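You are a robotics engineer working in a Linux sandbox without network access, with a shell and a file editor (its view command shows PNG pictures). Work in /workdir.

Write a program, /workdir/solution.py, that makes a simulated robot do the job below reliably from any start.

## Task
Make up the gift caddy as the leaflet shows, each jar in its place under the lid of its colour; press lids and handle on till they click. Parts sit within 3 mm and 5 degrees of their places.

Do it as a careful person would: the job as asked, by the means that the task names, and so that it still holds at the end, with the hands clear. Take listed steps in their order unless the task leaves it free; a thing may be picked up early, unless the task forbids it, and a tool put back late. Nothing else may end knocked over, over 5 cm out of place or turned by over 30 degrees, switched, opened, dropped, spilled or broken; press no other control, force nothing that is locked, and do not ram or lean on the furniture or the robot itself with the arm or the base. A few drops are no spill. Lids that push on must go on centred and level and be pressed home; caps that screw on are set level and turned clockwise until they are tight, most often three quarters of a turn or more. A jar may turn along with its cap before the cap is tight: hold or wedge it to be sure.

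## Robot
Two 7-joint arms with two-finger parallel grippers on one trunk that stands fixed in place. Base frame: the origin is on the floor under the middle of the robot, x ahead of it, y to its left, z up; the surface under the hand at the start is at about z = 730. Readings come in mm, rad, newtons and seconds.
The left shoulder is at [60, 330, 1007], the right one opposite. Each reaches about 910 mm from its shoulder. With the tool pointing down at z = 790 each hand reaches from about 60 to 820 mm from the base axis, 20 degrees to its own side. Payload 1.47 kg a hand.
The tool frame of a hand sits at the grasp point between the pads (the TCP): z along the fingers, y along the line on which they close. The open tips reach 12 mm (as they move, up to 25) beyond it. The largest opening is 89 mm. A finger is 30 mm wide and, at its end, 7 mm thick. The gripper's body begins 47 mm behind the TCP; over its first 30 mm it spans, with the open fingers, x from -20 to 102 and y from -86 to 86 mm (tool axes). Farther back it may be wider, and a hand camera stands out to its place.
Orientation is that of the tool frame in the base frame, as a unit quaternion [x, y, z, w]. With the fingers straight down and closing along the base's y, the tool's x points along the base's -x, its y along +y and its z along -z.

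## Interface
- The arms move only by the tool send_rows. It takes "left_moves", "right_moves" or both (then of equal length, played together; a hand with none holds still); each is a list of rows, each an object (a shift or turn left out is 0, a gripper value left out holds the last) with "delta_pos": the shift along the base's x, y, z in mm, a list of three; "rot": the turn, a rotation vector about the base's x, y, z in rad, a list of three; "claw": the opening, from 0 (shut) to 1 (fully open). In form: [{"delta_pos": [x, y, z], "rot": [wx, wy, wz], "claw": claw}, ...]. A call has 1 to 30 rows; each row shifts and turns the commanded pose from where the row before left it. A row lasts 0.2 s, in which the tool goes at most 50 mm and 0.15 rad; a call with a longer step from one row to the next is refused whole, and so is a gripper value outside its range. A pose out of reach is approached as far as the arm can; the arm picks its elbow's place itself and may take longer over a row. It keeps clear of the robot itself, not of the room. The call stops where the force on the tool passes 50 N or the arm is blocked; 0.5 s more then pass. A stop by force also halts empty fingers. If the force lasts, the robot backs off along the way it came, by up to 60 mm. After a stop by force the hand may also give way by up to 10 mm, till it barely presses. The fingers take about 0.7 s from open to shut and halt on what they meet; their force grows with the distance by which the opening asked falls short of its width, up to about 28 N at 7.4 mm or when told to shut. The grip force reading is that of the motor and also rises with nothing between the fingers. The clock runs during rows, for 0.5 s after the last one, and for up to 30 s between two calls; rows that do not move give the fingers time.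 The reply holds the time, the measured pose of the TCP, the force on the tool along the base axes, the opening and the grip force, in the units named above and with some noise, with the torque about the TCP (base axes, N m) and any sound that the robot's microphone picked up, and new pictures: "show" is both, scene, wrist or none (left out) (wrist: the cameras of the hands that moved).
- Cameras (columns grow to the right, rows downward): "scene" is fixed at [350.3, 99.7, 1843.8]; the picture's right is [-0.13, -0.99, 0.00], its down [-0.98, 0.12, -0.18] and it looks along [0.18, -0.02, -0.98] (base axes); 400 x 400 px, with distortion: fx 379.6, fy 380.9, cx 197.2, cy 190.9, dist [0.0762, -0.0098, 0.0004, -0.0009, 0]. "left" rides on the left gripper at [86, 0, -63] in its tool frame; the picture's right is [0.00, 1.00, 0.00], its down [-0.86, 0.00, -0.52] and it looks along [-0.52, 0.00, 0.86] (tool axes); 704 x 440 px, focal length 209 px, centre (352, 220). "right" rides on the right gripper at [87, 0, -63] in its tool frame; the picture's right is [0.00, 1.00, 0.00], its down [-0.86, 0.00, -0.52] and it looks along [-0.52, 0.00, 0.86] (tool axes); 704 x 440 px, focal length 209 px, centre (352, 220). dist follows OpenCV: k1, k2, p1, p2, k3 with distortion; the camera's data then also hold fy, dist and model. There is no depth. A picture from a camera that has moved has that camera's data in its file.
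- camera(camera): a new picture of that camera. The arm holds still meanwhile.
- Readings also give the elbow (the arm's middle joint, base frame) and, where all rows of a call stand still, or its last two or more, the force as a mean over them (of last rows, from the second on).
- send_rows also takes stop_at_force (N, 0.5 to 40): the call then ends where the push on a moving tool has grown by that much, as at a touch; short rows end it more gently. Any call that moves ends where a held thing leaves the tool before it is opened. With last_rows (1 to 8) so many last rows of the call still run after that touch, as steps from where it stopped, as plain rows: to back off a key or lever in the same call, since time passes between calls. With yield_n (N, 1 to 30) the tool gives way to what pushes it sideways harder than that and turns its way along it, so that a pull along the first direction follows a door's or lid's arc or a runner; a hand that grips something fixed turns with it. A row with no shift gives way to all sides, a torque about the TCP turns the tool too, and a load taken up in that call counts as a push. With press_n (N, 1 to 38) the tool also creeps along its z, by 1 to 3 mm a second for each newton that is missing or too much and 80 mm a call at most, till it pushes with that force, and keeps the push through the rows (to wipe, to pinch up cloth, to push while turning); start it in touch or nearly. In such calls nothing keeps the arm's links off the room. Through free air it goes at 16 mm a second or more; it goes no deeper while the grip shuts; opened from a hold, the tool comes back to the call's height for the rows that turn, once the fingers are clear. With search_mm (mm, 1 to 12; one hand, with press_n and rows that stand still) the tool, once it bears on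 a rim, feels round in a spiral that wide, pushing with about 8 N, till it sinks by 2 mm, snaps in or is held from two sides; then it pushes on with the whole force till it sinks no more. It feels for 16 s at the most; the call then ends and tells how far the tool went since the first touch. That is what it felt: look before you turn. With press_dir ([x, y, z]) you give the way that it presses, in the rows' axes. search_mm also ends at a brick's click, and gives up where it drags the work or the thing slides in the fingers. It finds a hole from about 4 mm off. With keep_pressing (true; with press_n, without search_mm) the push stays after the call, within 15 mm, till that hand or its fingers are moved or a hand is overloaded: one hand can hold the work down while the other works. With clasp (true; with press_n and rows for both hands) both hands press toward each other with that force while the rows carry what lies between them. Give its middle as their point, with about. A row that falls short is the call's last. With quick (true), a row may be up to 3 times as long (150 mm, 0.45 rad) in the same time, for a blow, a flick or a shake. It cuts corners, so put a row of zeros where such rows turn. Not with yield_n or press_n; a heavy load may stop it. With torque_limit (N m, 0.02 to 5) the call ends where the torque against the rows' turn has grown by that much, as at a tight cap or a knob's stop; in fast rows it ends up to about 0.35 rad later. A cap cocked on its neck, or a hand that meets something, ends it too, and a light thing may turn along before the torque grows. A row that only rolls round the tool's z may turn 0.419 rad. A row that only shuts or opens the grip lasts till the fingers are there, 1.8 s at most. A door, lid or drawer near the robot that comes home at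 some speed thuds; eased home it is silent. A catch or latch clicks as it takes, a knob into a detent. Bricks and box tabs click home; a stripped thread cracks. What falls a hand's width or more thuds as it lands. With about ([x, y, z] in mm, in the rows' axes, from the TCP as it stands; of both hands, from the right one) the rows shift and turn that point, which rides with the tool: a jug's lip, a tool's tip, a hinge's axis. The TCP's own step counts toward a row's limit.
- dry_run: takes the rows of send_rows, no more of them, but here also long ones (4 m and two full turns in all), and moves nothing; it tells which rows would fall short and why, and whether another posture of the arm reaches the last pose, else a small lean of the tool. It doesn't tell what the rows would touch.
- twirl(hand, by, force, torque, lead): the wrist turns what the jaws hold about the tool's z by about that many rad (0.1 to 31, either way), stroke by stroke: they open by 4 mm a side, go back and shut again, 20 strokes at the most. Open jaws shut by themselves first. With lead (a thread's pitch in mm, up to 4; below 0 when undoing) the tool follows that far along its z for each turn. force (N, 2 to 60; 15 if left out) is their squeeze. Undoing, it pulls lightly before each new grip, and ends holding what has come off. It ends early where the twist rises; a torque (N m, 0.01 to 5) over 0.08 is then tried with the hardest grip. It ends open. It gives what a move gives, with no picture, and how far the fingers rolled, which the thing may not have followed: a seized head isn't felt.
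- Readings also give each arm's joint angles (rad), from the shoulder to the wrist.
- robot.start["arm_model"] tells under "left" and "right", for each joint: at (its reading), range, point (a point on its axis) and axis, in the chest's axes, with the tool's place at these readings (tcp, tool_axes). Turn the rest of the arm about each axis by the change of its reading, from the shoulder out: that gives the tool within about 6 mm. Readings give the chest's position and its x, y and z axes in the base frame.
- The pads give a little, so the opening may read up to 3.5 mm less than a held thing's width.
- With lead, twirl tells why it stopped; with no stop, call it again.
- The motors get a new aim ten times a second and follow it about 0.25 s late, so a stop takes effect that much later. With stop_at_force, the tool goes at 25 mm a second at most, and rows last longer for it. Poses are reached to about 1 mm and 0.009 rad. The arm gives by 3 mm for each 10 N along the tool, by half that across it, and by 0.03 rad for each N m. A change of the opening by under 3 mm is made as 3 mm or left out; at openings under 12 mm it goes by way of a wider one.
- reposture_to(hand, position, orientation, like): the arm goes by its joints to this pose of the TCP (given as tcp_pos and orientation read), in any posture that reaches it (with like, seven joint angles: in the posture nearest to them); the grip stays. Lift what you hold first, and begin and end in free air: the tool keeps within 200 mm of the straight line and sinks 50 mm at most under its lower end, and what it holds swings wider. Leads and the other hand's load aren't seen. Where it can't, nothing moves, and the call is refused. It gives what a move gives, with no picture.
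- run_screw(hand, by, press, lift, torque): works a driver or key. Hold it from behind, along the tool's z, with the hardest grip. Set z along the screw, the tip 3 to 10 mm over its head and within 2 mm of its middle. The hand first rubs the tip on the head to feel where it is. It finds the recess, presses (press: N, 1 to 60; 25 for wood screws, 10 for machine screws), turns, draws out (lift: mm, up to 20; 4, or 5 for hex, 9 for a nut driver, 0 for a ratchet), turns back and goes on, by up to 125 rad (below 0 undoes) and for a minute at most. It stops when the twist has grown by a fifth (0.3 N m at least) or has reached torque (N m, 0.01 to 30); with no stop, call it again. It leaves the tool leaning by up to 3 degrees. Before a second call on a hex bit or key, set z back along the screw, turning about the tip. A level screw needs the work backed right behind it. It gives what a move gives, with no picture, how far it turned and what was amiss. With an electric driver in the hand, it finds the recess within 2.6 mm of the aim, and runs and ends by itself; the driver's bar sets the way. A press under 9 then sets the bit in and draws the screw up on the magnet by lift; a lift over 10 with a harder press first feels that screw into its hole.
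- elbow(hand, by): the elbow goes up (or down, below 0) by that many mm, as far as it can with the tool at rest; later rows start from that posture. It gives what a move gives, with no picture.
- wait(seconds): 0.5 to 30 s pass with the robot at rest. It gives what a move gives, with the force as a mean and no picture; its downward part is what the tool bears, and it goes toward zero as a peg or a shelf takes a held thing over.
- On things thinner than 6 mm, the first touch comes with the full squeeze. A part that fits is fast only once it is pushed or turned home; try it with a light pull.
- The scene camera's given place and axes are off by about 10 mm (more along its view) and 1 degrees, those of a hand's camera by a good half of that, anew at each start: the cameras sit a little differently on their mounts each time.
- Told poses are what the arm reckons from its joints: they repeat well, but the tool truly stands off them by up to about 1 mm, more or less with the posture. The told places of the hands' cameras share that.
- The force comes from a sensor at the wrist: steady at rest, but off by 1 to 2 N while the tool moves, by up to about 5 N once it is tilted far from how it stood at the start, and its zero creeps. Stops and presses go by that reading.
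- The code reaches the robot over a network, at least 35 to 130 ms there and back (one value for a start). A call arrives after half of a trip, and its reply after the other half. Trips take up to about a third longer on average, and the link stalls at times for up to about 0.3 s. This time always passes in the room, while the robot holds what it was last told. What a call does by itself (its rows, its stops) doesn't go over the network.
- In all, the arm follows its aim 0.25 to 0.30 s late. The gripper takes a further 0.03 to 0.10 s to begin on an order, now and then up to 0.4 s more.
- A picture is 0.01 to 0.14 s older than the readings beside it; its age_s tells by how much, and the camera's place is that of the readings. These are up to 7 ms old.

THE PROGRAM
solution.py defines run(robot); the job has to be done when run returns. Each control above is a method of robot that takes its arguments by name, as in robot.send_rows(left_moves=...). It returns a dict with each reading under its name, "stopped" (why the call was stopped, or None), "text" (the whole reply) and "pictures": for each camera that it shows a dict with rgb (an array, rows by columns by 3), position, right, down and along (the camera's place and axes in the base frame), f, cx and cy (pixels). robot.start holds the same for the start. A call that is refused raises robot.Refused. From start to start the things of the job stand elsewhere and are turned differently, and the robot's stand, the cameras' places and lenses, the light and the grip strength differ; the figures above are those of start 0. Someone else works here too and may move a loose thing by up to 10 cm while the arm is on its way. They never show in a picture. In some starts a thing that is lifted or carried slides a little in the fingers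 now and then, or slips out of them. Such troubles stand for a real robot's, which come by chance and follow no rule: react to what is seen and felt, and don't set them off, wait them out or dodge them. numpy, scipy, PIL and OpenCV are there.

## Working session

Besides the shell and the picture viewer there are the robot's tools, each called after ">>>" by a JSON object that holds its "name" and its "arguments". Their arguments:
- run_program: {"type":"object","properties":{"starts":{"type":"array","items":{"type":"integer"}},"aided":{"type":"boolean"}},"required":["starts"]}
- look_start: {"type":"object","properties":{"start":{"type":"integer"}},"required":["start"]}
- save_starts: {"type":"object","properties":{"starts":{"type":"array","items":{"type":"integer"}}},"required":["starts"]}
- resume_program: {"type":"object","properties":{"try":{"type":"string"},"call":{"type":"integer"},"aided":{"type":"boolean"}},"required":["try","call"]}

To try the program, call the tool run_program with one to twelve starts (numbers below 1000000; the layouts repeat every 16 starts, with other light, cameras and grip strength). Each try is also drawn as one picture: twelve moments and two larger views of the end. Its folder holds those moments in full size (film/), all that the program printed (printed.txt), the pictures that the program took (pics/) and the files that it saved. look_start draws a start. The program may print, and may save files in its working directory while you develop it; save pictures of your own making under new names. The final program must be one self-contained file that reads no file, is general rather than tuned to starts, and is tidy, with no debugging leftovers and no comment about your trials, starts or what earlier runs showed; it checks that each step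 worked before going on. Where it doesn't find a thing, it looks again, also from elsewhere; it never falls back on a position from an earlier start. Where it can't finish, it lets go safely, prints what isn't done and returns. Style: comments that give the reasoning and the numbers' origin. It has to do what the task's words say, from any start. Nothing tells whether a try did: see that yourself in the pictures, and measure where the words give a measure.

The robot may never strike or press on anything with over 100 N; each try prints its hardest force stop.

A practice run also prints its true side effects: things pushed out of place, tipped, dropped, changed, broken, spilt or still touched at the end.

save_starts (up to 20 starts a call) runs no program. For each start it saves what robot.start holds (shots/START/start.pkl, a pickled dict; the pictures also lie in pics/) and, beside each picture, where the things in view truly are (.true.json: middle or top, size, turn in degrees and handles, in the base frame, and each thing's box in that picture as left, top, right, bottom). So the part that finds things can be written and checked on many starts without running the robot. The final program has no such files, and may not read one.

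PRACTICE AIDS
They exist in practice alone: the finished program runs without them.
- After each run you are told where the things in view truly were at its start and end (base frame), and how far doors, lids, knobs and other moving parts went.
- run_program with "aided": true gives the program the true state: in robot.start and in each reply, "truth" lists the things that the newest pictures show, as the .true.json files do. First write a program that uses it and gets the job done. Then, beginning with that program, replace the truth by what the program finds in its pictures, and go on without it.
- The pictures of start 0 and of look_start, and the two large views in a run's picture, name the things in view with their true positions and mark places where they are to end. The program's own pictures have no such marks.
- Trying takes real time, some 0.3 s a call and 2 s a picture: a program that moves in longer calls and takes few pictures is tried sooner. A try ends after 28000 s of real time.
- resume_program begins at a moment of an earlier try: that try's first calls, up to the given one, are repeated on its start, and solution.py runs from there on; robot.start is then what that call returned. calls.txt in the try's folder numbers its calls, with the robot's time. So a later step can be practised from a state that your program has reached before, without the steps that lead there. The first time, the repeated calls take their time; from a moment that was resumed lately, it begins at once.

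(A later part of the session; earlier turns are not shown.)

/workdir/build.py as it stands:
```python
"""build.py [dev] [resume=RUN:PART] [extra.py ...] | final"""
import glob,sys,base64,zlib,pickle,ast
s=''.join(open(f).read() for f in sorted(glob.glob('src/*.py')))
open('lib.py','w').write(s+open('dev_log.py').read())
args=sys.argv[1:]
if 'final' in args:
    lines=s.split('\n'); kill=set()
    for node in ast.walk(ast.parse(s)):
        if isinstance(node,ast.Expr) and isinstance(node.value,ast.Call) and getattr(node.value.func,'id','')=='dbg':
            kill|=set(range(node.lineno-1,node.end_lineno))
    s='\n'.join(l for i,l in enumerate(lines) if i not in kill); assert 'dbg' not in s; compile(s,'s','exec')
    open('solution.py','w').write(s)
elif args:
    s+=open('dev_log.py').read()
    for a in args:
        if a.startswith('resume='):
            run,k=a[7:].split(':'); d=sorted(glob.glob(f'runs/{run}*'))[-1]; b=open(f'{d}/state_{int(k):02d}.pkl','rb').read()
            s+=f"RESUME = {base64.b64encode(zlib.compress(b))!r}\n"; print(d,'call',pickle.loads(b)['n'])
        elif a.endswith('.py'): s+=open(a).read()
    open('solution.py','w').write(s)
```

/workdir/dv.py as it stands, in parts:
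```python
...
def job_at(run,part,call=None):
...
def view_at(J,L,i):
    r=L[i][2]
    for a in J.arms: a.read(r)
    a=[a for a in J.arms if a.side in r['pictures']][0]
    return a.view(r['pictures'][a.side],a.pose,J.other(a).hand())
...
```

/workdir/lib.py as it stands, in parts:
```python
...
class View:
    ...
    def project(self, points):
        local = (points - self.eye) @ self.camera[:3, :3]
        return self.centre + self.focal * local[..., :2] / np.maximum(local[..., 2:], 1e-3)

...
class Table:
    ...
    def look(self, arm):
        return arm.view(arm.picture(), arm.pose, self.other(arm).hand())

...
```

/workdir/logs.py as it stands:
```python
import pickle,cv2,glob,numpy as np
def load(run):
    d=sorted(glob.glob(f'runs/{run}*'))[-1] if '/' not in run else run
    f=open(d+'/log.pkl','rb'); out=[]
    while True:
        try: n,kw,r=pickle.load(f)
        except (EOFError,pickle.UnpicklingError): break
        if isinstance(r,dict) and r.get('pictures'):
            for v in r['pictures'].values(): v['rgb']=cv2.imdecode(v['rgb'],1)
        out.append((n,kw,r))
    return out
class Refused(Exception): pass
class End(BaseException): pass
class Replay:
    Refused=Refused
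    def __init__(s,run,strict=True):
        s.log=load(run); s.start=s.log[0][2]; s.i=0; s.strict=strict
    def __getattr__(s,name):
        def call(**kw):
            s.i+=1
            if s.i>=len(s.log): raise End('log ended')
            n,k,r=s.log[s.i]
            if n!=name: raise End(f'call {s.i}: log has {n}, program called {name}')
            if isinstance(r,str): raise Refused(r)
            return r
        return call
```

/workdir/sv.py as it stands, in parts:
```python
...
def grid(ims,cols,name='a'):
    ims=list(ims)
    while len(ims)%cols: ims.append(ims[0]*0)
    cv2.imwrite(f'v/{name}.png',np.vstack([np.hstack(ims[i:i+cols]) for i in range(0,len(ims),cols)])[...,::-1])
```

```bash
cd /workdir && cat src/62_reading.py src/80_planning.py
```

```text
# ---------------------------------------------------------------- reading the pictures

# For each colour, with the table taken as white: its hue in degrees (red 0, green 120), how far that
# may be off, and the saturation that sets it apart from the wood. The dividers' pale wood has a hue
# of 36, more where it is overexposed; the caddy's dark wood has 26.
COLOURS = dict(red=(1, 20, 0.4), orange=(23, 20, 0.6), yellow=(50, 20, 0.55), green=(124, 20, 0.2),
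               blue=(-140, 20, 0.2), pink=(-28, 20, 0.2), pale=(48, 17, 0.13))


def white_of(views):
    """The colour of the table, which is mostly bare, in the view where it is least shaded."""
    spots = np.array(list(itertools.product(range(330, 850, 20), range(-450, 450, 20), [TABLE])))
    return max((np.median(lookup(view.smooth, view.project(spots[view.shows(spots)])), axis=0) for view in views), key=sum)


def tint_at(paint, T, views, solids):
    """The prevailing tint of a thing's paint at T; a patch counts only in the views that see it,
    and not just edge-on."""
    points, facing = carry(T, paint[:, :3]), unit(paint[:, 3:]) @ T[:3, :3].T
    tints = np.concatenate([view.tints(points)[view.shows(points, solids) & ((unit(view.eye - points) * facing).sum(axis=1) > 0.2)]
                            for view in views])
    return np.median(tints.real) + 1j * np.median(tints.imag) if len(tints) else 0j


def mismatch(found, colour):
    """Below 1 if a tint passes for that colour; a nearly grey one passes for none."""
    hue, slack, _ = COLOURS[colour]
    return abs(wrapped(np.degrees(np.angle(found)) - hue)) / slack + 4 * (abs(found) < 0.14)


class Silhouette:
    """Tells where a thing of one colour lies, however it has fallen: where its paint covers the most
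    pixels of that colour in the views, and the fewest others that no known solid accounts for."""

    def __init__(self, paint, colour, views, solids):
        self.middle = paint[:, :3].mean(axis=0)
        self.rng, self.views, self.maps = np.random.default_rng(0), views, []
        self.paint = self.rng.permutation(paint - (*self.middle, 0, 0, 0)).astype(np.float32)
        for view in views:
            tints = tint(cv2.GaussianBlur(view.smooth, (0, 0), 0.6) / view.white)
            has = (mismatch(tints, colour) < 1) & (np.abs(tints) > COLOURS[colour][2])
            self.maps.append(np.dstack([has * view.clear, ~has, view.depths(solids) * view.clear]))

    def discount(self, points):
        """The colour won't count where it may be that of another thing, given by its points."""
        for view, layers in zip(self.views, self.maps):
            own = np.ones(layers.shape[:2], np.float32)
            cv2.fillConvexPoly(own, cv2.convexHull(view.project(points).clip(-2000, 2000).astype(np.int32)), 0)
            layers[..., 0] *= cv2.erode(own, None)

    def covers(self, places, turns, blur=0.5, patches=None):
        """The score of each pose of the thing's middle. On blurred pictures a thin thing would drown
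        in its surroundings, so these count the less against it."""
        points, facing = (self.paint[:patches, i:i + 3] @ turns.as_matrix().swapaxes(1, 2) for i in (0, 3))
        places[:, 2] = np.maximum(places[:, 2], TABLE - points[..., 2].min(axis=1))
        points, total = points + places[:, None], 0
        for view, layers in zip(self.views, self.maps):
            layers = np.dstack([cv2.GaussianBlur(layers[..., :2], (0, 0), blur), layers[..., 2]])
            pro, contra, depths = lookup(layers, view.project(points)).transpose(2, 0, 1)
            sight = view.eye - points
            far = np.linalg.norm(sight, axis=2)
            votes = pro - contra / (1 + blur) * (far < depths + 3)
            total += (votes * (facing * sight).sum(axis=2).clip(0) / far ** 3).sum(axis=1)
        return total

    def score(self, T):
        return self.covers(carry(T, [self.middle]), Rotation.from_matrix([T[:3, :3]]))[0]

    def search(self, low, high):
        """The best poses over a part of the table. Random poses climb by random steps, at first on
        blurred pictures and with few patches; the steps shrink, and the worse poses drop out."""
        spots = self.rng.uniform((*low, TABLE), (*high, TABLE + 100), (int(np.prod(np.subtract(high, low))), 3))
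        likely = sum(lookup(layers[..., 0], view.project(spots)) for view, layers in zip(self.views, self.maps))
        places, turns = spots[np.argsort(-likely)[:4000]], Rotation.random(4000, self.rng)
        keep, levers = np.argsort(-self.covers(places, turns, 5, 80)), self.paint[:, :3].std(axis=0) @ (1 - np.eye(3))
        for count, reach in zip(np.geomspace(120, 6, 24).astype(int), np.geomspace(20, 2, 24)):
            tries = np.repeat(keep[:count], 32)
            # Each pose also competes as it is.
            steps = self.rng.normal(size=(len(tries), 6)) * reach * self.rng.random((len(tries), 6)) ** 2
            steps[::32] = 0
            turns = turns[tries]
            places, turns = places[tries] + turns.apply(steps[:, :3]), turns * Rotation.from_rotvec(steps[:, 3:] / levers)
            scores = self.covers(places, turns, reach / 4, 9000 // count).reshape(count, -1)
            keep = (32 * np.arange(count) + scores.argmax(axis=1))[np.argsort(-scores.max(axis=1))]
        return [pose(places[i] - turns[i].apply(self.middle), turns[i].as_matrix()) for i in keep]


def pocket_sign(T, views):
    """Above 0 if the caddy at T has its pocket on its -x side, where it breaks the even look of
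    the wall's foot (by 30 % and more; shadows alone make 10 %). 0 if that side is not in view."""
    spots = carry(T, list(itertools.product((-79, -82.5, -85), (-80, -60, 60, 80, -25, -8, 8, 25), [20])))
    changes = []
    for view in views:
        if view.shows(spots, CADDY.at(T)).all():
            beside, pocket = lookup(view.smooth, view.project(spots)).reshape(3, 2, 4, 3).mean(axis=2).swapaxes(0, 1)
            changes.append(np.linalg.norm(pocket - beside) / np.linalg.norm(beside) - 0.2)
    return np.median(changes) if changes else 0.0


def print_sign(T, views):
    """Above 0 if the card at T has its print on its -y face: the brightness then varies by over
    10 %, on the plain face by under 5 %. 0 if that face is not in view."""
    spots = carry(T, list(itertools.product(range(-28, 29, 2), [-2], range(22, 62, 2))))
    greys = [lookup(view.smooth, view.project(spots)).sum(axis=1) for view in views
             if unit(spots[0] - view.eye) @ T[:3, 1] > 0.25 and view.shows(spots).all()]
    return np.median([grey.std() / grey.mean() - 0.07 for grey in greys]) if greys else 0.0


def notch_sign(shape, T, views):
    """The higher, the better the views bear out a divider with its notches where T has them."""
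    return fit(shape, T, views, dict(x=0.5))[1]


def foot_sign(T, views):
    """The higher, the likelier a lying jar has its foot where T has it. The crackers colour that
    place from every side; as far from the label the other way, some view sees only the table."""
    spots = carry(T, list(itertools.product(range(-14, 15, 4), range(-14, 15, 4), (8, 11, 14))))
    return min((np.abs(view.tints(spots)).mean() for view in views if view.shows(spots).all()), default=0.08)


def hollow_sign(T, views):
    """Above 0 if a lid has its open side where T has it. A view into that side shows the inner
    wall darker by 30 % and more, while the top is even to within 10 %."""
    votes = 0.0
    for view in views:
        facing = unit(view.eye - carry(T, LID_HEIGHT / 2 * UP)) @ T[:3, 2]
        spots = carry(T, [(radius * c, radius * s, LID_HEIGHT * (facing > 0)) for c, s in ring(40) for radius in (12, 19, 23)])
        if abs(facing) > 0.35 and view.shows(spots).all():
            grey = lookup(view.smooth, view.project(spots)).max(axis=1)
            votes += np.sign(facing) * np.clip(np.percentile(grey, 8) / np.median(grey) - 0.84, -0.1, 0.15)
    return votes


def find_leaflet(points, views, near):
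    """The leaflet's pose: the steep plane that holds most of the room's points around `near`."""
    points = points[(points[:, 2] > TABLE + 35) & (np.linalg.norm(points[:, :2] - near[:2], axis=1) < 380)]
    a, b, c = points[np.random.default_rng(0).integers(len(points), size=(3, 400))]
    normals = unit(np.cross(b - a, c - a))
    close = np.abs(normals @ points.T - (normals * a).sum(axis=1, keepdims=True)) < 4
    steep = np.linalg.norm(normals[:, :2], axis=1) > 0.7
    points = points[close[np.argmax(close.sum(axis=1) * steep)]]
    middle = points.mean(axis=0)
    back = np.linalg.svd(points - middle, full_matrices=False)[2][2]
    back = back * np.sign(back[0])
    across = unit(np.cross(back, UP))
    rising = np.cross(across, back)
    foot = middle - rising * (middle[2] - TABLE) / rising[2]
    foot = foot + across * np.mean(np.percentile((points - foot) @ across, (2, 98)))
    return fit(LEAFLET, pose(foot, np.c_[across, back, rising]), views, dict(x=70))[0]


def find_wall(plan):
    """The wall, which stands just beyond the long straight edge of the table on the left."""
    along_x = plan.edges(TABLE).real.mean(axis=1) * (plan.places[:, 0, 1] > 400)
    edge = plan.places[np.argmax(along_x), 0, 1] if along_x.max() > 0.25 else plan.places[-1, 0, 1]
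    return box((-500, 1500), (edge + 18, edge + 300), (0, 2000))


class Clutter:
    """Whatever else lies on the table: the places where no view sees the bare top though no known
    thing hides it. It serves as a solid of a finger's length in height."""

    T, reach, TOP = pose(), np.inf, TABLE + 45

    def __init__(self, plan, known):
        bare = np.zeros(plan.size[::-1], bool)
        for view in plan.views:
            colours, weight = plan.laid(view, TABLE)
            colours = colours / view.white
            bare |= (weight > 0.05) & (np.abs(tint(colours)) < 0.15) & (colours.max(axis=2) > 0.33)
        spots = np.c_[plan.places[~bare], np.full((~bare).sum(), TABLE + 2)]
        hidden = ~np.any([view.shows(spots, known) for view in plan.views], axis=0)
        bare[~bare] = hidden | (np.min([solid.distance(spots) for solid in known], axis=0) < 8)
        bare = cv2.morphologyEx(bare.astype(np.uint8), cv2.MORPH_CLOSE, np.ones((3, 3)))
        self.corner, self.room = plan.corner, cv2.distanceTransform(bare, cv2.DIST_L2, 5) * plan.CELL

    def distance(self, points):
        return np.hypot(lookup(self.room, (points[:, :2] - self.corner) / Plan.CELL), np.maximum(points[:, 2] - self.TOP, 0))


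# ---------------------------------------------------------------- planning

RISE = 45.0     # things are reached and left by at least this much of straight way up
SLIDE = 20.0    # about as far as a thing can slide down between the pads and still be held
# Where one hand can hold a thing for the other to take: between the shoulders, above all else.
MEETINGS = [standing(x, y, TABLE + 170) @ turn for x, y in ((480, 0), (480, 90), (540, 40)) for turn in ANY_WAY[::2]]
DRAG = 50.0     # a stroke of the fingertips; after a longer one they would run off a rolling jar
HOVER = SLIDE + 8       # how far above its surroundings a load waits for the last look


def strain(arm, T, opening, obstacles, spare):
    """How awkward it is for the hand to come straight down to T; infinite if it can't, with some
    mm and degrees to spare."""
    twist = abs(wrapped(yaw_of(T) - arm.bearing(T[:3, 3])))
    lean = 180 - tilt_of(T)
    # The last joint turns by 172 degrees either way; a leaning hand's camera meets the arm sooner.
    if twist + spare > (168 if lean < 10 else 133) or not (arm.reaches(T, spare) and arm.reaches(backed(T, RISE), spare)):
        return np.inf
    gap = 12.0
    for height in (0, 15, RISE):
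        gap = clearance(carry(backed(T, height), hand_skin(opening)), obstacles, gap)
        if gap < 0.1 + spare / 3:
            return np.inf
    return 14 / gap + twist / 45 + lean / 12 + max(0, arm.linkage.stretch(raised(T, RISE)) - 590) / 10


def easiest(arm, poses, grasp, opening, obstacles, count, spare=3):
    """The easiest few of a thing's poses at which the hand can hold it by this grasp, with their strain."""
    rated = sorted(((strain(arm, T @ grasp, opening, obstacles, spare), T) for T in poses), key=lambda pair: pair[0])
    fitting = ((cost, T) for cost, T in rated if cost < np.inf
               and any(clearance(arm.links(q), obstacles) > spare for q in arm.linkage.postures(T @ grasp)))
    return list(itertools.islice(fitting, count))


def can_close(T, kind, obstacles):
    """Whether nothing else stands between the fingers when they come to grip a thing."""
    return all(clearance(carry(T, hand_skin(opening)), obstacles, 1) > 0 for opening in range(kind.width, kind.gaps[0], 6))


def drawn_in(arm, T, by=0):
    """T, drawn toward the table's front middle by some mm, or as far as the arm's reach demands."""
    inward = unit(np.r_[300 - T[0, 3], -T[1, 3], 0])
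    return shifted(T, inward * max(by, 1.3 * (arm.linkage.stretch(T) + 2 - arm.FARTHEST)))


def straight(arm, joints, *poses):
    """The joints every 25 mm on a straight way from pose to pose; None if the arm can't follow."""
    way = [joints]
    for A, B in zip(poses, poses[1:]):
        for share in np.linspace(0, 1, steps_between(A, B, 25) + 1)[1:]:
            way.append(arm.linkage.follow(way[-1], between(A, B, share)))
            if way[-1] is None:
                return None
    return way


@dataclasses.dataclass
class Way:
    up: list                # the poses up to where the hand crosses over
    down: list              # the poses from where it has crossed
    joints: np.ndarray      # the arm's joints when it has crossed
    swings: bool            # whether it crosses by the joints rather than in a straight line


def route(arm, joints, start, goal, skin, obstacles, swings, then=(), like=None):
    """The lowest clear way from start to goal that goes up, across and down, and from which the arm
    can go straight on to some further poses; None if there is none. A swing by the joints gets more
    room, since its way is less exactly known, and must keep a load upright; it ends in a posture
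    like the given joints, else in one of the usual ones."""
    margin = 22 if swings else 9

    def tools(way):
        return [arm.linkage.forward(q)[0] for q in way]

    def gap(way):
        return min(clearance(carry(T, skin), obstacles) for T in tools(way))

    def room(way):
        return min(clearance(arm.links(q), obstacles) for q in way)

    def crossings(q, A, B):
        if not swings:
            yield straight(arm, q, A, B)
            return
        for end in arm.linkage.postures(B) if like is None else (straight(arm, like, goal, B) or [])[-1:]:
            way = list(np.linspace(q, end, int(np.abs(end - q).max() / 0.04) + 2))
            if not arm.load or all(T[2, :3] @ start[2, :3] > 0.93 for T in tools(way)):
                yield way

    for inset, rise in itertools.product((0, 60, 130), (0, 15, 30, 50, 75, 100, 130, 165, 200, 240)):
        level = min(start[2, 3], goal[2, 3]) + rise
        up, down = ([raised(T, min(RISE, height)), drawn_in(arm, raised(T, height), inset)]
                    for T in (start, goal) for height in [max(0, level - T[2, 3])])
        if min(clearance(carry(T, skin), obstacles) for T in (up[1], down[1])) < margin:
            continue
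        lifting = straight(arm, joints, start, up[0])
        rising = lifting and straight(arm, lifting[-1], *up)
        for crossing in crossings(rising[-1], up[1], down[1]) if rising else ():
            sinking = crossing and gap(crossing) > margin - 2 and straight(arm, crossing[-1], down[1], down[0])
            ending = sinking and straight(arm, sinking[-1], down[0], goal, *then)
            if (ending and gap(rising[1:] + sinking) > 0
                    and room(lifting + rising + crossing + sinking + ending) > min(0, room([joints]) - 2)):
                return Way(up, [down[1], down[0], goal], crossing[-1], swings)
    return None


@dataclasses.dataclass
class Choice:
    """How to take a thing."""
    arm: Arm
    kind: Kind
    grasp: np.ndarray       # the tool's pose in the thing's frame ...
    turn: np.ndarray        # ... after this turn of the thing, which leaves it the same
    joints: np.ndarray      # the posture in which the arm comes above it
    goal: np.ndarray        # the pose that it can then be brought to


def outlook(target, bearing, slope, distance):
    """The tool's pose from which its camera sees the target along a bearing, at `slope` degrees
    from straight down. The target then shows in the upper half of the picture, clear of the fingers."""
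    ray, axes = tool_axes(bearing, slope)[:, 2], tool_axes(bearing, slope + 8)
    return pose(target - distance * ray - axes @ CAMERA_AT, axes)


def outlooks(arm, target, aside):
    """Poses for a look at a target, the best first: steeply from the front, or flatly from some
    degrees aside, which shows heights."""
    return [outlook(target, arm.bearing(target) + aside * share, slope, distance)
            for share in (1, 0.5) for slope in ((35, 25, 15) if aside else (15, 28, 40)) for distance in (290, 350)]
```

```bash
cd /workdir && cat x_drop.py x_cfg.py; cat dv.py; cat cases.py; cat t_loc.py; cat sv.py
```

```text
# ---- DEV ONLY: let things fall on purpose, to practise the recovery
_send = Arm.send
_dropped = set()
_now = [None]
def _dropping(arm, rows, **o):
    t = arm.load
    if t and t is _now[0] and not o and len(rows) > 5 and t.name not in _dropped and any(k in t.name for k in DROP) and 'rot' in rows[0] and abs(t.pose[2, 3] - t.origin[2, 3]) < 20:
        _dropped.add(t.name)
        rng = np.random.default_rng(int(abs(arm.mount[:3, 3].sum()) * 1e4) + len(_dropped))
        k = int(rng.integers(*ROWS))
        rows = [dict(r) for r in rows[:k + 3]]; rows[min(k, len(rows) - 1)]['claw'] = min(1, (arm.opening + 25) / 89)
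        _send(arm, rows); r = _send(arm, [dict(delta_pos=[0, 0, 0])] * 2)
        dbg('   DROPPED', t.name, k, arm.opening, loud=True); arm.stopped = 'dropped'; arm.opening = 0
        return r
    return _send(arm, rows, **o)
Arm.send = _dropping
def _practice(job):
    job.survey(); job.face_caddy()
    for k in ORDER:
        part = _now[0] = job.parts[k]
        if part.done or 9 <= k < 15 and not job.parts[k - 6].done: continue
        try: job.persist(job.install, part); dbg('RESULT ok', part.name)
        except (Trouble, job.robot.Refused) as e:
            dbg('RESULT FAIL', part.name, e, loud=True); job.stand_down(); part.lost = False
            for p in job.parts: p.lost = False
    job.stand_down()
Job.run = _practice
DROP=('jar','lid'); ROWS=(3,8); ORDER=range(15)
import logs,pickle,glob,numpy as np,lib
from sv import *
np.set_printoptions(precision=1,suppress=True,linewidth=190)
lib.dbg=lambda *a,**k: print('   dbg',*a)
class R:
    Refused=Exception
def job_at(run,part,call=None):
    d=sorted(glob.glob(f'runs/{run}*'))[-1]; L=logs.load(d); st=pickle.load(open(f'{d}/state_{part:02d}.pkl','rb'))
    r=R(); r.start=dict(L[0][2],**st['start']); off=0
    if L[0][2]['t']>1:
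        r.start['pictures']={h: dict(position=[0,0,0],right=X,down=Y,along=UP) for h in('left','right')}
        off=min(pickle.load(open(f,'rb'))['n'] for f in glob.glob(d+'/state_*'))
    J=Job(r); lib._restore(J,st); L=[None]*off+L
    for a in J.arms:
        if a.white is None and not off: a.white=white_of([view_at(J,L,i) for i in [i for i in range(1,45) if isinstance(L[i][2],dict) and list(L[i][2].get('pictures') or ())==[a.side]][:7]])
    for a in J.arms: a.read(L[call or st['n']][2])
    return J,L
def view_at(J,L,i):
    r=L[i][2]
    for a in J.arms: a.read(r)
    a=[a for a in J.arms if a.side in r['pictures']][0]
    return a.view(r['pictures'][a.side],a.pose,J.other(a).hand())
def rows(L,i,side='left'):
    p=np.array(L[i-1][2][side+'_tcp_pos']); print('from',p)
    for row in L[i][1][side+'_moves']:
        p=p+row.get('delta_pos',0); print(p,np.degrees(row.get('rot',0)))
    r=L[i][2]; print('->',r[side+'_tcp_pos'],r[side+'_force'],r[side+'_joint angles'],r[side+'_elbow'],r['stopped'])
KINDS=dict(jar=JARS,lid=LIDS,card=CARDS,handle=HANDLES,caddy=CADDIES)
def fits(run,key):
    d=sorted(glob.glob(f'runs/{run}*'))[-1]; L=logs.load(d); f=open(d+'/fits.pkl','rb'); out=[]
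    off=0 if L[0][2]['t']<1 else min(pickle.load(open(g,'rb'))['n'] for g in glob.glob(d+'/state_*'))
    while True:
        try: r=pickle.load(f)
        except EOFError: break
        if not r['name'].endswith(key): continue
        r['views']=[View(L[n-off][2]['pictures'][side],cam,[Solid(*b) for b in blind]) for n,side,cam,blind in r['views'] if not r.update(n=n)]
        r['others']=[Solid(*b) for b in r['others']]; r['run']=run
        k=key.replace('jar','cracker'); h=dict(caddy=23,divider=20,cracker=35,lid=7,card=34,handle=72)[k]; r['mid']=np.array([-4*(k=='caddy'),0,h])
        c=[t for t in r['truth'] if k in t['name'] and (key not in('jar','lid') or r['name'].split()[0] in t['name'])]
        r['true']=min(c,key=lambda t:np.linalg.norm(carry(r['T'],r['mid'])-t['centre'])) if c else None
        out.append(r)
    return out
def redo(r,shape,spans=None):
    frame=r['T'] if r['frame'] is None else r['frame']; local=inverse(frame)@r['T']
    T,s=fit(shape.moved(local),frame,r['views'],spans or r['spans'],r['others']); T=T@local
    return T,s,(carry(T,r['mid'])-r['true']['centre'] if r['true'] else np.full(3,np.nan))
def world(s):
    st=pickle.load(open(f'tmp/world{s}.pkl','rb')); r=R(); r.start=dict(st['first'],pictures={h: dict(position=[0,0,0],right=X,down=Y,along=UP) for h in('left','right')})
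    J=Job(r); lib._restore(J,st)
    for a in J.arms: a.pose,a.joints,a.opening=a.rest,a.rest_joints,88.8
    return J
from dv import *
# run, part, calls, true centre
CASES=[('020_start28',1,(63,65,67),(596,87,748)),('020_start30',1,(66,68,70),(533,79,748)),('020_start17',4,(121,123),(691,377,757)),
       ('019_start25',3,(115,117,119),(396,129,757)),('018_start28',2,(83,85),(479,79,734)),
       ('021_start28',0,49,(594,79,766)),('021_start30',0,50,(690,96,780)),('021_start30',0,62,(690,96,780)),('021_start30',1,99,(627,67,749)),
       ('021_start19',0,50,(622,82,744)),('021_start21',0,50,(668,76,779)),('021_start21',1,86,(582,70,748)),('021_start21',2,140,(482,69,740)),
       ('022_start28',16,(399,401,405),(665,-180,735)),('022_start25',4,128,(762,537,765))]
def case(k):
    run,part,calls,c=CASES[k]; J,L=job_at(run,part)
    if isinstance(calls,int): calls=[i for i in range(calls-5,calls+1) if isinstance(L[i][2],dict) and L[i][2].get('pictures')][-3:]
    V=[view_at(J,L,i) for i in calls]; th=J.parts[part]; th.origin=th.pose
    key='long' if part==0 else 'short' if part<3 else th.colour+(' cracker' if part<9 else ' jar lid') if part<15 else th.name
    tr=[t for t in L[calls[-1]][2]['truth'] if key in t['name']]
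    if tr: c=min(tr,key=lambda t:np.linalg.norm(np.subtract(t['centre'],c)))['centre']
    return J,V,th,np.array(c,float)
CASES+=[('023_start34',3,(134,136,138),(641,240,757))]
from cases import *
import time,sys
LOG=[]
lib.dbg=lambda *a,**k: LOG.append(' '.join(map(str,a)))
ims=[]
for k in map(int,sys.argv[1:]):
    J,V,th,c=case(k); last=th.pose[:3,3]; part=J.parts.index(th)
    plan=Plan(V,last[:2]-250,last[:2]+250); LOG.clear(); t=time.time()
    if k==3: J.locate(J.lids[3],plan,th); LOG.clear()
    ok=J.locate(th,plan); mid=carry(th.pose,(20 if part<3 else 35 if part<9 else 7 if part<15 else 72)*UP)
    print(k,ok,f'{time.time()-t:.0f}s',mid-c,round(tilt_of(th.pose)),len(LOG),' '.join([l.split()[-1][1:] if 'cand' in l else l[8:].replace('np.float64','').replace('0.','.').replace('(','').replace(')','').replace(',','') for l in LOG]),flush=True)
    ims+=[draw(v,[(th.kind.shape,th.pose)],size=300) for v in (V*2)[:3]]
    pickle.dump(th.pose,open(f'tmp/loc{k}.pkl','wb'))
grid(ims,3,'a'+sys.argv[1])
import logs,pickle,glob,numpy as np
from lib import *
RUNS={s:(f'010_start{s}' if s<3 else f'011_start{s}') for s in range(15)}
def tool_of(r,h): return pose(r[h+'_tcp_pos'],Rotation.from_quat(r[h+'_orientation']).as_matrix())
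def cam_of(p): return pose(p['position'],Rotation.from_matrix(np.array([p['right'],p['down'],p['along']]).T).as_matrix())
def survey(s):
    L=logs.load(RUNS[s]); out={'left':[],'right':[]}; T={}
    for n,kw,r in L:
        for t in r.get('truth') or []: T[t['name']+(str(int(t['centre'][0])) if 'short' in t['name'] else '')]=t
        if n=='camera':
            h=kw['camera']
            if h!='scene': out[h].append((r['pictures'][h],tool_of(last,h)))
        else: last=r
    return out,T,L[0][2]
def views(s,per_view=False):
    C=pickle.load(open('cal.pkl','rb')); o,T,st=survey(s); V={}
    for h in o:
        mount,pts,cams=C[s,h]
        V[h]=[View(p,c if per_view else t@mount,[b.placed(t) for b in fingers(88.8)+HAND_BODY[:1]]) for (p,t),c in zip(o[h],cams)]
    return V,T
def strength(view,edges,T,solids):
    p,w=view.outline(edges,T); ok=view.shows(p,solids)
    if not ok.any(): return np.zeros(0)
    p,w=p[ok],w[ok]; px=view.project(p); a=unit(view.project(p+w)-px); n=a[:,::-1]*(1,-1)
    c1,c2=lookup(view.smooth,px+.5*n),lookup(view.smooth,px-.5*n); g=np.linalg.norm(c1-c2,axis=1)/(np.linalg.norm(c1+c2,axis=1)/2+60)
    return g/(g+.05)
def true_pose(t):
    n=t['name']; c=np.array(t['centre']); yaw=t['yaw']
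    if 'caddy' in n:
        T=standing(c[0],c[1],730,yaw+90); return shifted(T,4*T[:3,0])
    return standing(c[0],c[1],t['foot_top_z'][0],yaw)
def snap(run,name,k=0,opening=60):
    C=pickle.load(open('cal.pkl','rb')); p=pickle.load(open(sorted(glob.glob(f'runs/{run}*/snap*_{name}.pkl'))[k],'rb'))
    t=pose(p['tcp'],Rotation.from_quat(p['quat']).as_matrix()); v=View(p,t@C[0,p['hand']][0],[b.placed(t) for b in fingers(opening)+HAND_BODY[:1]]); v.tool=t
    return v
def draw(v,items,sc=4,pad=25,size=None,others=(),gain=.75,dots=True):
    P=np.vstack([v.project(v.outline(sh.edges,T)[0]) for sh,T in items]); lo=np.clip(P.min(0)-pad,0,None).astype(int); hi=np.minimum(P.max(0)+pad,(704,440)).astype(int)
    if (hi-lo).min()<5: return np.zeros((size or 100,size or 100,3),np.uint8)
    if size: sc=size/(hi-lo).max()
    im=cv2.resize((255*(v.rgb[lo[1]:hi[1],lo[0]:hi[0]]/255.)**gain).astype(np.uint8),None,fx=sc,fy=sc,interpolation=cv2.INTER_CUBIC)
    for sh,T in items if dots else []:
        p=v.outline(sh.edges,T)[0]; ok=v.shows(p,sh.at(T)+list(others))
        for q in (v.project(p[ok])-lo+.5)*sc-.5: cv2.circle(im,tuple((q*16).astype(int)),14,(0,255,255),-1,cv2.LINE_AA,4)
    if size: im=cv2.copyMakeBorder(im[:size,:size],0,max(0,size-im.shape[0]),0,max(0,size-im.shape[1]),0)
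    return im
def grid(ims,cols,name='a'):
    ims=list(ims)
    while len(ims)%cols: ims.append(ims[0]*0)
    cv2.imwrite(f'v/{name}.png',np.vstack([np.hstack(ims[i:i+cols]) for i in range(0,len(ims),cols)])[...,::-1])
```

```bash
cd /workdir && cat tl.py && ls runs/025_start16 | head -40 && grep -n -v -E "candidate|  fit |in hand|  miss|gripped|lowered|entered|flush|level" runs/025_start16/dbg.txt | cut -c1-200 | sed -n 1,140p
```

```text
"""tl.py RUN: troubles in short"""
import glob,sys,re
for d in sorted(sum((glob.glob(f'runs/{p}*') for p in sys.argv[1:]),[])):
    out=[]
    for l in open(d+'/dbg.txt'):
        m=re.match(r'\s*(\d+)\s+(\d+)\s+(.*)',l)
        if not m: continue
        n,t,s=m.groups()
        if s.startswith('TROUBLE') and 'slipped' not in s: out.append(f'{n}:'+s[8:].replace('the ','').replace('has been ',''))
        elif 'slipped' in s: out.append(f'\n  {n}:SLIP '+s[12:].split(' slipped')[0])
        elif s.startswith('found'):
            m=re.match(r'found (.*) (\d+) \[(.*?)\](?:\s+ERR \[(.*)\])?',s); e=max(abs(float(x)) for x in m.group(4).split()) if m.group(4) else 0
            p=[int(float(x)) for x in m.group(3).split()]; out.append(f'F{m.group(2)}({p[0]},{p[1]})'+(f'ERR{e:.0f}' if e>4 else ''))
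        elif s.startswith('drag'): out.append(f'{n}:drag')
        elif s.startswith('RESULT FAIL'): out.append('FAIL!')
        elif s.startswith(('REFUSED','aside')): out.append(f'{n}:'+s[:12])
        elif s.startswith('[stop]') and not re.search('held thing|has grown',s): out.append(f'{n}:'+s[7:70])
        elif 'SLID' in s and 'hand 2' in s: out.append(f'{n}:slid')
    p=open(d+'/printed.txt').read().strip().split('\n')
    print(d[5:],'; '.join(out).replace('; \n','\n'),'|',*[x[:70] for x in p[-3:]])
calls.txt
dbg.txt
end_truth.pkl
film
film.png
fits.pkl
log.pkl
pics
printed.txt
solution.py
state_00.pkl
state_01.pkl
state_02.pkl
state_03.pkl
state_04.pkl
state_05.pkl
state_06.pkl
state_07.pkl
state_08.pkl
state_09.pkl
state_13.pkl
state_14.pkl
1: 33    63 caddy [ 720.8   79.9  730. ] -0.0 0.68
2: 33    63 dividers [ 550.2   80.4  734. ] -90.0 0.76
3: 33    63 handle [ 659.8 -290.   734. ] -0.1 0.74
4: 33    63 card [ 810.   325.5  734. ] 87.1 0.73
5: 33    63 [('red', 743, 268), ('yellow', 538, 293), ('green', 659, 391), ('pink', 633, 262), ('blue', 432, 234), ('orange', 492, 425)]
6: 33    63 [('red', 449, -239), ('yellow', 845, -210), ('green', 594, -104), ('pink', 408, -28), ('blue', 724, -122), ('orange', 606, -198)]
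7: 33    63 handle: right cost 35.0 tilt 45 x -38 yaw -0 -> 92 [-0.1  0.2  0.4  2.3  1.3 -0.3 -1.1]
8: 33    63 long divider: left cost 14.8 tilt 0 x 0 yaw -90 -> -90 [ 0.4  0.6  0.   1.7 -0.   0.9 -1.1]
12: 44   102   held  ERR [ 0.6 -0.1  1.1]
20: 53   118 RESULT ok long divider
21: 53   118 first short divider: left cost 13.7 tilt 0 x -26 yaw -90 -> -0 [ 0.4  0.4  0.   1.9 -0.   0.8 -1.1]
25: 68   151   held  ERR [ 0.   0.6  1.3]
33: 77   169 RESULT ok first short divider
34: 77   169 second short divider: left cost 16.3 tilt 12 x -27 yaw -90 -> 0 [ 0.3  0.3  0.1  2.2  0.3  0.6 -1.4]
38: 88   192   held  ERR [ 0.3  0.5  0.9]
46: 97   210 RESULT ok second short divider
47: 97   210 red jar: left cost 15.9 tilt 15 x -1 yaw -15 -> -15 [ 0.1  0.7  0.   1.5  0.1  0.7 -0.2]
50:107   228    DROPPED red jar 4 78.4
51:107   228 TROUBLE the red jar slipped out of the fingers
52:107   228 find again red jar
55:114   242   merits [0.42, 0.72]
56:114   242 found red jar 0 [ 734.  247.  730.]  ERR [ 0.4  0.1  0. ]
57:114   242 red jar: left cost 16.5 tilt 15 x -1 yaw -15 -> -15 [ 0.1  0.7  0.   1.6  0.1  0.7 -0.2]
65:126   267 RESULT ok red jar
66:126   267 yellow jar: left cost 18.0 tilt 22 x -2 yaw 0 -> -45 [ 0.2  0.1 -0.1  2.5 -0.1  0.2  0.2]
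69:133   281    DROPPED yellow jar 6 78.8
70:133   281 TROUBLE the yellow jar slipped out of the fingers
71:133   281 find again yellow jar
74:140   295   scores [ 685.3    2.2  789.9] [ 100.  100.   98.   97.   85.   81.]
77:140   295   merits [np.float64(0.2)]
78:142   304 found yellow jar 54 [ 720.   47.  734.]  ERR [ 451.5 -123.4   -2.6]
79:142   304 TROUBLE no hand can set the yellow jar upright
80:142   304 RESULT FAIL yellow jar no hand can set the yellow jar upright
81:143   307 green jar: left cost 18.4 tilt 22 x -2 yaw 0 -> -30 [-0.1  0.4  0.   2.1  0.1  0.3 -0.2]
84:149   320    [heard] thud
85:150   321    DROPPED green jar 6 78.8
86:150   321 TROUBLE the green jar slipped out of the fingers
87:150   321 find again green jar
88:157   334   scores [ 664.6  336.6  752.9] [ 100.  100.  100.  100.   99.   99.]
101:157   334   scores [ 728.6  359.7  761.9] [ 100.   99.   99.   99.   99.   99.]
114:157   334   merits [np.float64(0.4), np.float64(0.41), np.float64(0.41), np.float64(0.44), np.float64(0.44), np.float64(0.45), np.float64(0.45), np.float64(0.45), np.float64(0.45), np.float64(0.46
115:159   348 found green jar 89 [ 683.  285.  757.]  ERR [-0.9 -1.2  0.4]
116:159   348 green jar: left cost 21.2 tilt 19 x -11 yaw 58 -> 15 [-0.1  1.   0.   1.   0.3  1.4  0.9]
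119:165   359 TROUBLE the green jar can't be brought to its place
121:181   418 TROUBLE no hand can take the green jar to its place
122:181   418 RESULT FAIL green jar no hand can take the green jar to its place
124:188   441 pink jar: left cost 12.9 tilt 0 x 0 yaw -15 -> -15 [ 0.1  0.5  0.   1.8 -0.   0.9 -0.1]
127:195   456    DROPPED pink jar 7 78.0
128:195   456 TROUBLE the pink jar slipped out of the fingers
129:195   456 find again pink jar
133:203   472   scores [ 752.2   11.6  793.1] [ 100.  100.  100.   99.   98.   98.]
134:203   472   scores [ 725.5   86.9  709.4] [ 100.  100.   99.   98.   98.   97.]
135:203   472   scores [920.6 -25.1 816.4] [ 100.  100.   99.   99.   99.   98.]
138:203   472   merits []
140:203   472   scores [ 708.1  121.2  808.7] [ 100.   99.   99.   99.   99.   98.]
153:203   472   merits [np.float64(0.02)]
154:205   487 found pink jar 62 [ 650.  173.  765.]  ERR [-13.2   4.6  10.9]
155:205   487   drag left [ 685.9  140.7  843.4] [-0.7  0.7  0. ] 0 0 4.8
156:208   500    touch [  0.4   0.1 -13. ] [ 0.1 -0.2  0.4]
157:209   504    wiped [-36.9  33.8 -10.4] [ 0.2 -0.2 -0.1]
158:210   505 find again pink jar
160:217   519   scores [ 713.4  122.2  797.8] [ 100.  100.  100.  100.  100.   99.]
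173:217   519   merits [np.float64(0.13), np.float64(0.16), np.float64(0.17), np.float64(0.2), np.float64(0.2)]
174:219   529 found pink jar 77 [ 650.  176.  769.]  ERR [-9.7  6.2  5.7]
175:219   529   drag left [ 692.2  144.2  830.4] [-0.8  0.6  0. ] 0 0 4.4
176:222   538    touch [ 0.   0.   0.2] [-0.3  0.   0.6]
177:223   542    wiped [-39.7  30.1   3.5] [-0.1 -0.2 -0.1]
178:224   544 find again pink jar
182:231   558   scores [ 748.7    7.5  791.2] [ 100.   99.   99.   99.   99.   99.]
183:231   558   scores [ 684.8    6.4  791.4] [ 100.  100.  100.   99.   99.   99.]
184:231   558   scores [ 794.6  176.9  819.3] [ 100.  100.   99.   98.   94.   94.]
185:231   558   merits []
186:231   558   scores [ 651.1  178.3  771.2] [ 100.  100.  100.  100.  100.   99.]
199:231   558   merits [np.float64(0.08), np.float64(0.1), np.float64(0.1), np.float64(0.13), np.float64(0.14), np.float64(0.15), np.float64(0.15), np.float64(0.15), np.float64(0.16), np.float64(0.17)
200:233   572 found pink jar 68 [ 647.  172.  771.]  ERR [-13.6   3.5  12.4]
201:233   572   drag left [ 685.5  139.3  840.6] [-0.6  0.8  0. ] 0 0 5.0
202:236   585    touch [ -0.5  -0.  -10.2] [ 0.2 -0.2  0. ]
203:237   588    wiped [-27.7  42.6 -11.6] [ 0.2 -0.2  0.1]
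204:238   590 find again pink jar
207:245   604   scores [ 725.1   36.7  712.9] [ 100.  100.  100.  100.  100.   99.]
208:245   604   scores [ 679.9    1.8  791.1] [ 100.   99.   99.   99.   98.   98.]
209:245   604   scores [ 803.5  148.7  905.3] [ 100.   99.   92.   91.   90.   89.]
211:245   604   merits []
213:245   604   scores [ 653.3  173.2  768.3] [ 100.  100.   99.   99.   99.   99.]
226:245   604   merits [np.float64(-0.0), np.float64(0.01), np.float64(0.01), np.float64(0.08), np.float64(0.08), np.float64(0.09), np.float64(0.1), np.float64(0.14)]
227:247   620 found pink jar 71 [ 654.  174.  768.]  ERR [-7.4  7.2  8.5]
228:247   620   drag left [ 697.   147.8  835.3] [-1.   0.3  0. ] 0 0 7.0
229:250   631    touch [-0.4 -0.4 -5. ] [-0.1  0.3  0.1]
230:251   635    wiped [-48.2  13.5  -2. ] [ 0.   0.4 -0.2]
231:252   636 find again pink jar
233:259   656   scores [ 651.2  170.5  760.3] [ 100.  100.  100.  100.  100.   99.]
246:259   656   merits [np.float64(0.03), np.float64(0.11), np.float64(0.12), np.float64(0.13), np.float64(0.14), np.float64(0.15), np.float64(0.16), np.float64(0.17), np.float64(0.17), np.float64(0.1
247:261   666 found pink jar 67 [ 653.  175.  763.]  ERR [-8.6  7.   5.7]
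248:261   666   drag left [ 690.2  141.6  834.4] [-0.5  0.8  0. ] 0 0 6.5
249:264   678    touch [ 0.1 -0.7 -4.1] [-0.2  0.2  1.3]
250:265   682    wiped [-26.2  42.2  -4.4] [-0.3  0.1  0.5]
251:266   684 find again pink jar
256:273   699   scores [ 756.4   15.2  791.2] [ 100.  100.  100.   99.   99.   98.]
257:273   699   scores [ 684.3    7.8  791. ] [ 100.  100.  100.   99.   99.   99.]
258:273   699   scores [ 755.2   89.3  791. ] [ 100.   99.   99.   99.   99.   98.]
259:273   699   merits []
261:273   699   scores [ 710.3  119.2  803.6] [ 100.  100.  100.  100.  100.  100.]
274:273   699   merits [np.float64(0.02), np.float64(0.07), np.float64(0.07), np.float64(0.09), np.float64(0.1), np.float64(0.1), np.float64(0.11), np.float64(0.14), np.float64(0.15), np.float64(0.15)
275:275   716 found pink jar 67 [ 649.  175.  769.]  ERR [-14.8   5.1  12.2]
276:275   716   drag left [ 686.5  140.9  841.8] [-0.7  0.7  0. ] 0 0 2.0
277:278   730    touch [  1.4   0.5 -11.4] [ 0.   0.1  0.8]
278:279   734    wiped [-36.4  34.2  -7.5] [ 0.1 -0.4  0.2]
279:280   735 find again pink jar
282:287   749   scores [ 726.5   40.8  714.3] [ 100.  100.   99.   99.   99.   99.]
283:287   749   scores [ 775.1  189.6  824.7] [ 100.   99.   99.   99.   93.   89.]
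288:287   749   merits [np.float64(0.33), np.float64(0.36)]
290:287   749   scores [ 659.9  173.5  760.7] [ 100.  100.  100.   99.   98.   98.]
303:287   749   merits [np.float64(0.01), np.float64(0.01), np.float64(0.08), np.float64(0.1), np.float64(0.1), np.float64(0.12), np.float64(0.12), np.float64(0.12), np.float64(0.12), np.float64(0.13)
304:289   764 found pink jar 66 [ 657.  176.  761.]  ERR [-7.5  6.2  4.4]
305:289   764   drag left [ 695.6  144.9  833.7] [-0.9  0.4  0. ] 0 0 5.0
306:292   776    touch [ 0.  -0.2 -3.2] [-0.5  0.1  0.9]
307:293   780    wiped [-45.4  19.2  -1.1] [-0.1 -0.1 -0.7]
308:294   781 find again pink jar
310:301   795   scores [ 672.6  177.6  762.6] [ 100.   99.   99.   98.   98.   98.]
323:301   795   merits [np.float64(-0.09), np.float64(-0.07), np.float64(-0.06), np.float64(0.02), np.float64(0.03), np.float64(0.13), np.float64(0.13), np.float64(0.14), np.float64(0.16)]
324:303   805 found pink jar 73 [ 659.  179.  771.]  ERR [-7.3  7.9 10.8]
325:303   805 TROUBLE no hand can set the pink jar upright
326:303   805 RESULT FAIL pink jar no hand can set the pink jar upright
327:304   807 blue jar: left cost 14.7 tilt 0 x 0 yaw -15 -> -60 [ 0.3 -0.1 -0.   2.5 -0.   0.7 -0. ]
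330:311   821    DROPPED blue jar 5 78.4
331:311   821 TROUBLE the blue jar slipped out of the fingers
332:311   821 find again blue jar
333:318   836   scores [ 388.1  352.3  762.6] [ 100.  100.  100.  100.  100.  100.]
346:318   836   merits [np.float64(0.74), np.float64(0.74), np.float64(0.74), np.float64(0.75), np.float64(0.75), np.float64(0.75), np.float64(0.76), np.float64(0.76), np.float64(0.76), np.float64(0.7
347:318   836 found blue jar 91 [ 385.  354.  759.]  ERR [ 1.1  0.8  1.2]
348:318   836 blue jar: left cost 11.4 tilt 9 x -9 yaw 40 -> 45 [-0.1 -0.2 -0.   2.7  0.1  0.7  0.5]
349:318   836 blue jar: left cost 9.6 tilt 1 x -7 yaw 40 -> 90 [-0.  -0.3 -0.   2.8 -0.   0.5  0.7]
350:318   836 blue jar: left cost 11.0 tilt 1 x -7 yaw 40 -> 135 [-0.  -0.3 -0.   2.8 -0.   0.5  0.7]
351:318   836 blue jar: left cost 10.7 tilt 1 x -7 yaw -140 -> 0 [-0.  -0.3 -0.   2.8 -0.   0.5 -2.5]
352:318   836 blue jar: left cost 11.5 tilt 1 x -7 yaw 40 -> -90 [-0.  -0.3 -0.   2.8 -0.   0.5  0.7]
353:318   836 blue jar: left cost 18.1 tilt 32 x -12 yaw 90 -> -15 [-0.3  0.1  0.5  2.5  0.9  0.7  1. ]
354:318   836 aside blue jar
359:330   870 blue jar: left cost 18.1 tilt 32 x -12 yaw 90 -> -15 [-0.3  0.1  0.5  2.5  0.9  0.7  1. ]
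364:343   897 blue jar: left cost 14.7 tilt 0 x 0 yaw -15 -> -60 [ 0.3  0.2  0.   2.2 -0.   0.7 -0. ]
372:357   925 RESULT ok blue jar
```

```bash
cd /workdir && cat > tmp/look.py <<'E'
import sys; sys.path.insert(0,'.')
from dv import *
# look.py RUN PART KEY CALL...: crops round the true thing
run,part,key=sys.argv[1],int(sys.argv[2]),sys.argv[3]; J,L=job_at(run,part); ims=[]
calls=[]
for a in sys.argv[4:]:
    lo,hi=(a.split('-')*2)[:2]; calls+=[i for i in range(int(lo),int(hi)+1) if isinstance(L[i][2],dict) and L[i][2].get('pictures')]
for i in calls:
    v=view_at(J,L,i); t=[t for t in L[i][2]['truth'] if key in t['name']]
    if t: c=np.array(t[0]['centre']); print(i,{k:t[0][k] for k in t[0] if k not in('name','box','handles')})
    q=v.project([c])[0]; h=int(110*209/np.linalg.norm(c-v.eye)); x,y=np.clip(q,h,(704-h,440-h)).astype(int)
    ims.append(cv2.resize((255*(v.rgb[y-h:y+h,x-h:x+h]/255.)**.75).astype(np.uint8),(400,400),interpolation=cv2.INTER_CUBIC))
grid(ims,min(4,len(ims)))
E
python build.py && python tmp/look.py 025_start16 6 'pink cracker' 196-205
```

```text
198 {'centre': [686.0, 148.0, 771.0], 'size': [54.0, 54.0, 70.0], 'yaw': 171.0, 'tilt': 0, 'foot_top_z': [736.0, 806.0]}
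200 {'centre': [686.0, 148.0, 771.0], 'size': [54.0, 54.0, 70.0], 'yaw': 171.0, 'tilt': 0, 'foot_top_z': [736.0, 806.0]}
203 {'centre': [686.0, 148.0, 771.0], 'size': [54.0, 54.0, 70.0], 'yaw': 171.0, 'tilt': 0, 'foot_top_z': [736.0, 806.0]}
205 {'centre': [686.0, 148.0, 771.0], 'size': [54.0, 54.0, 70.0], 'yaw': 171.0, 'tilt': 0, 'foot_top_z': [736.0, 806.0]}
```

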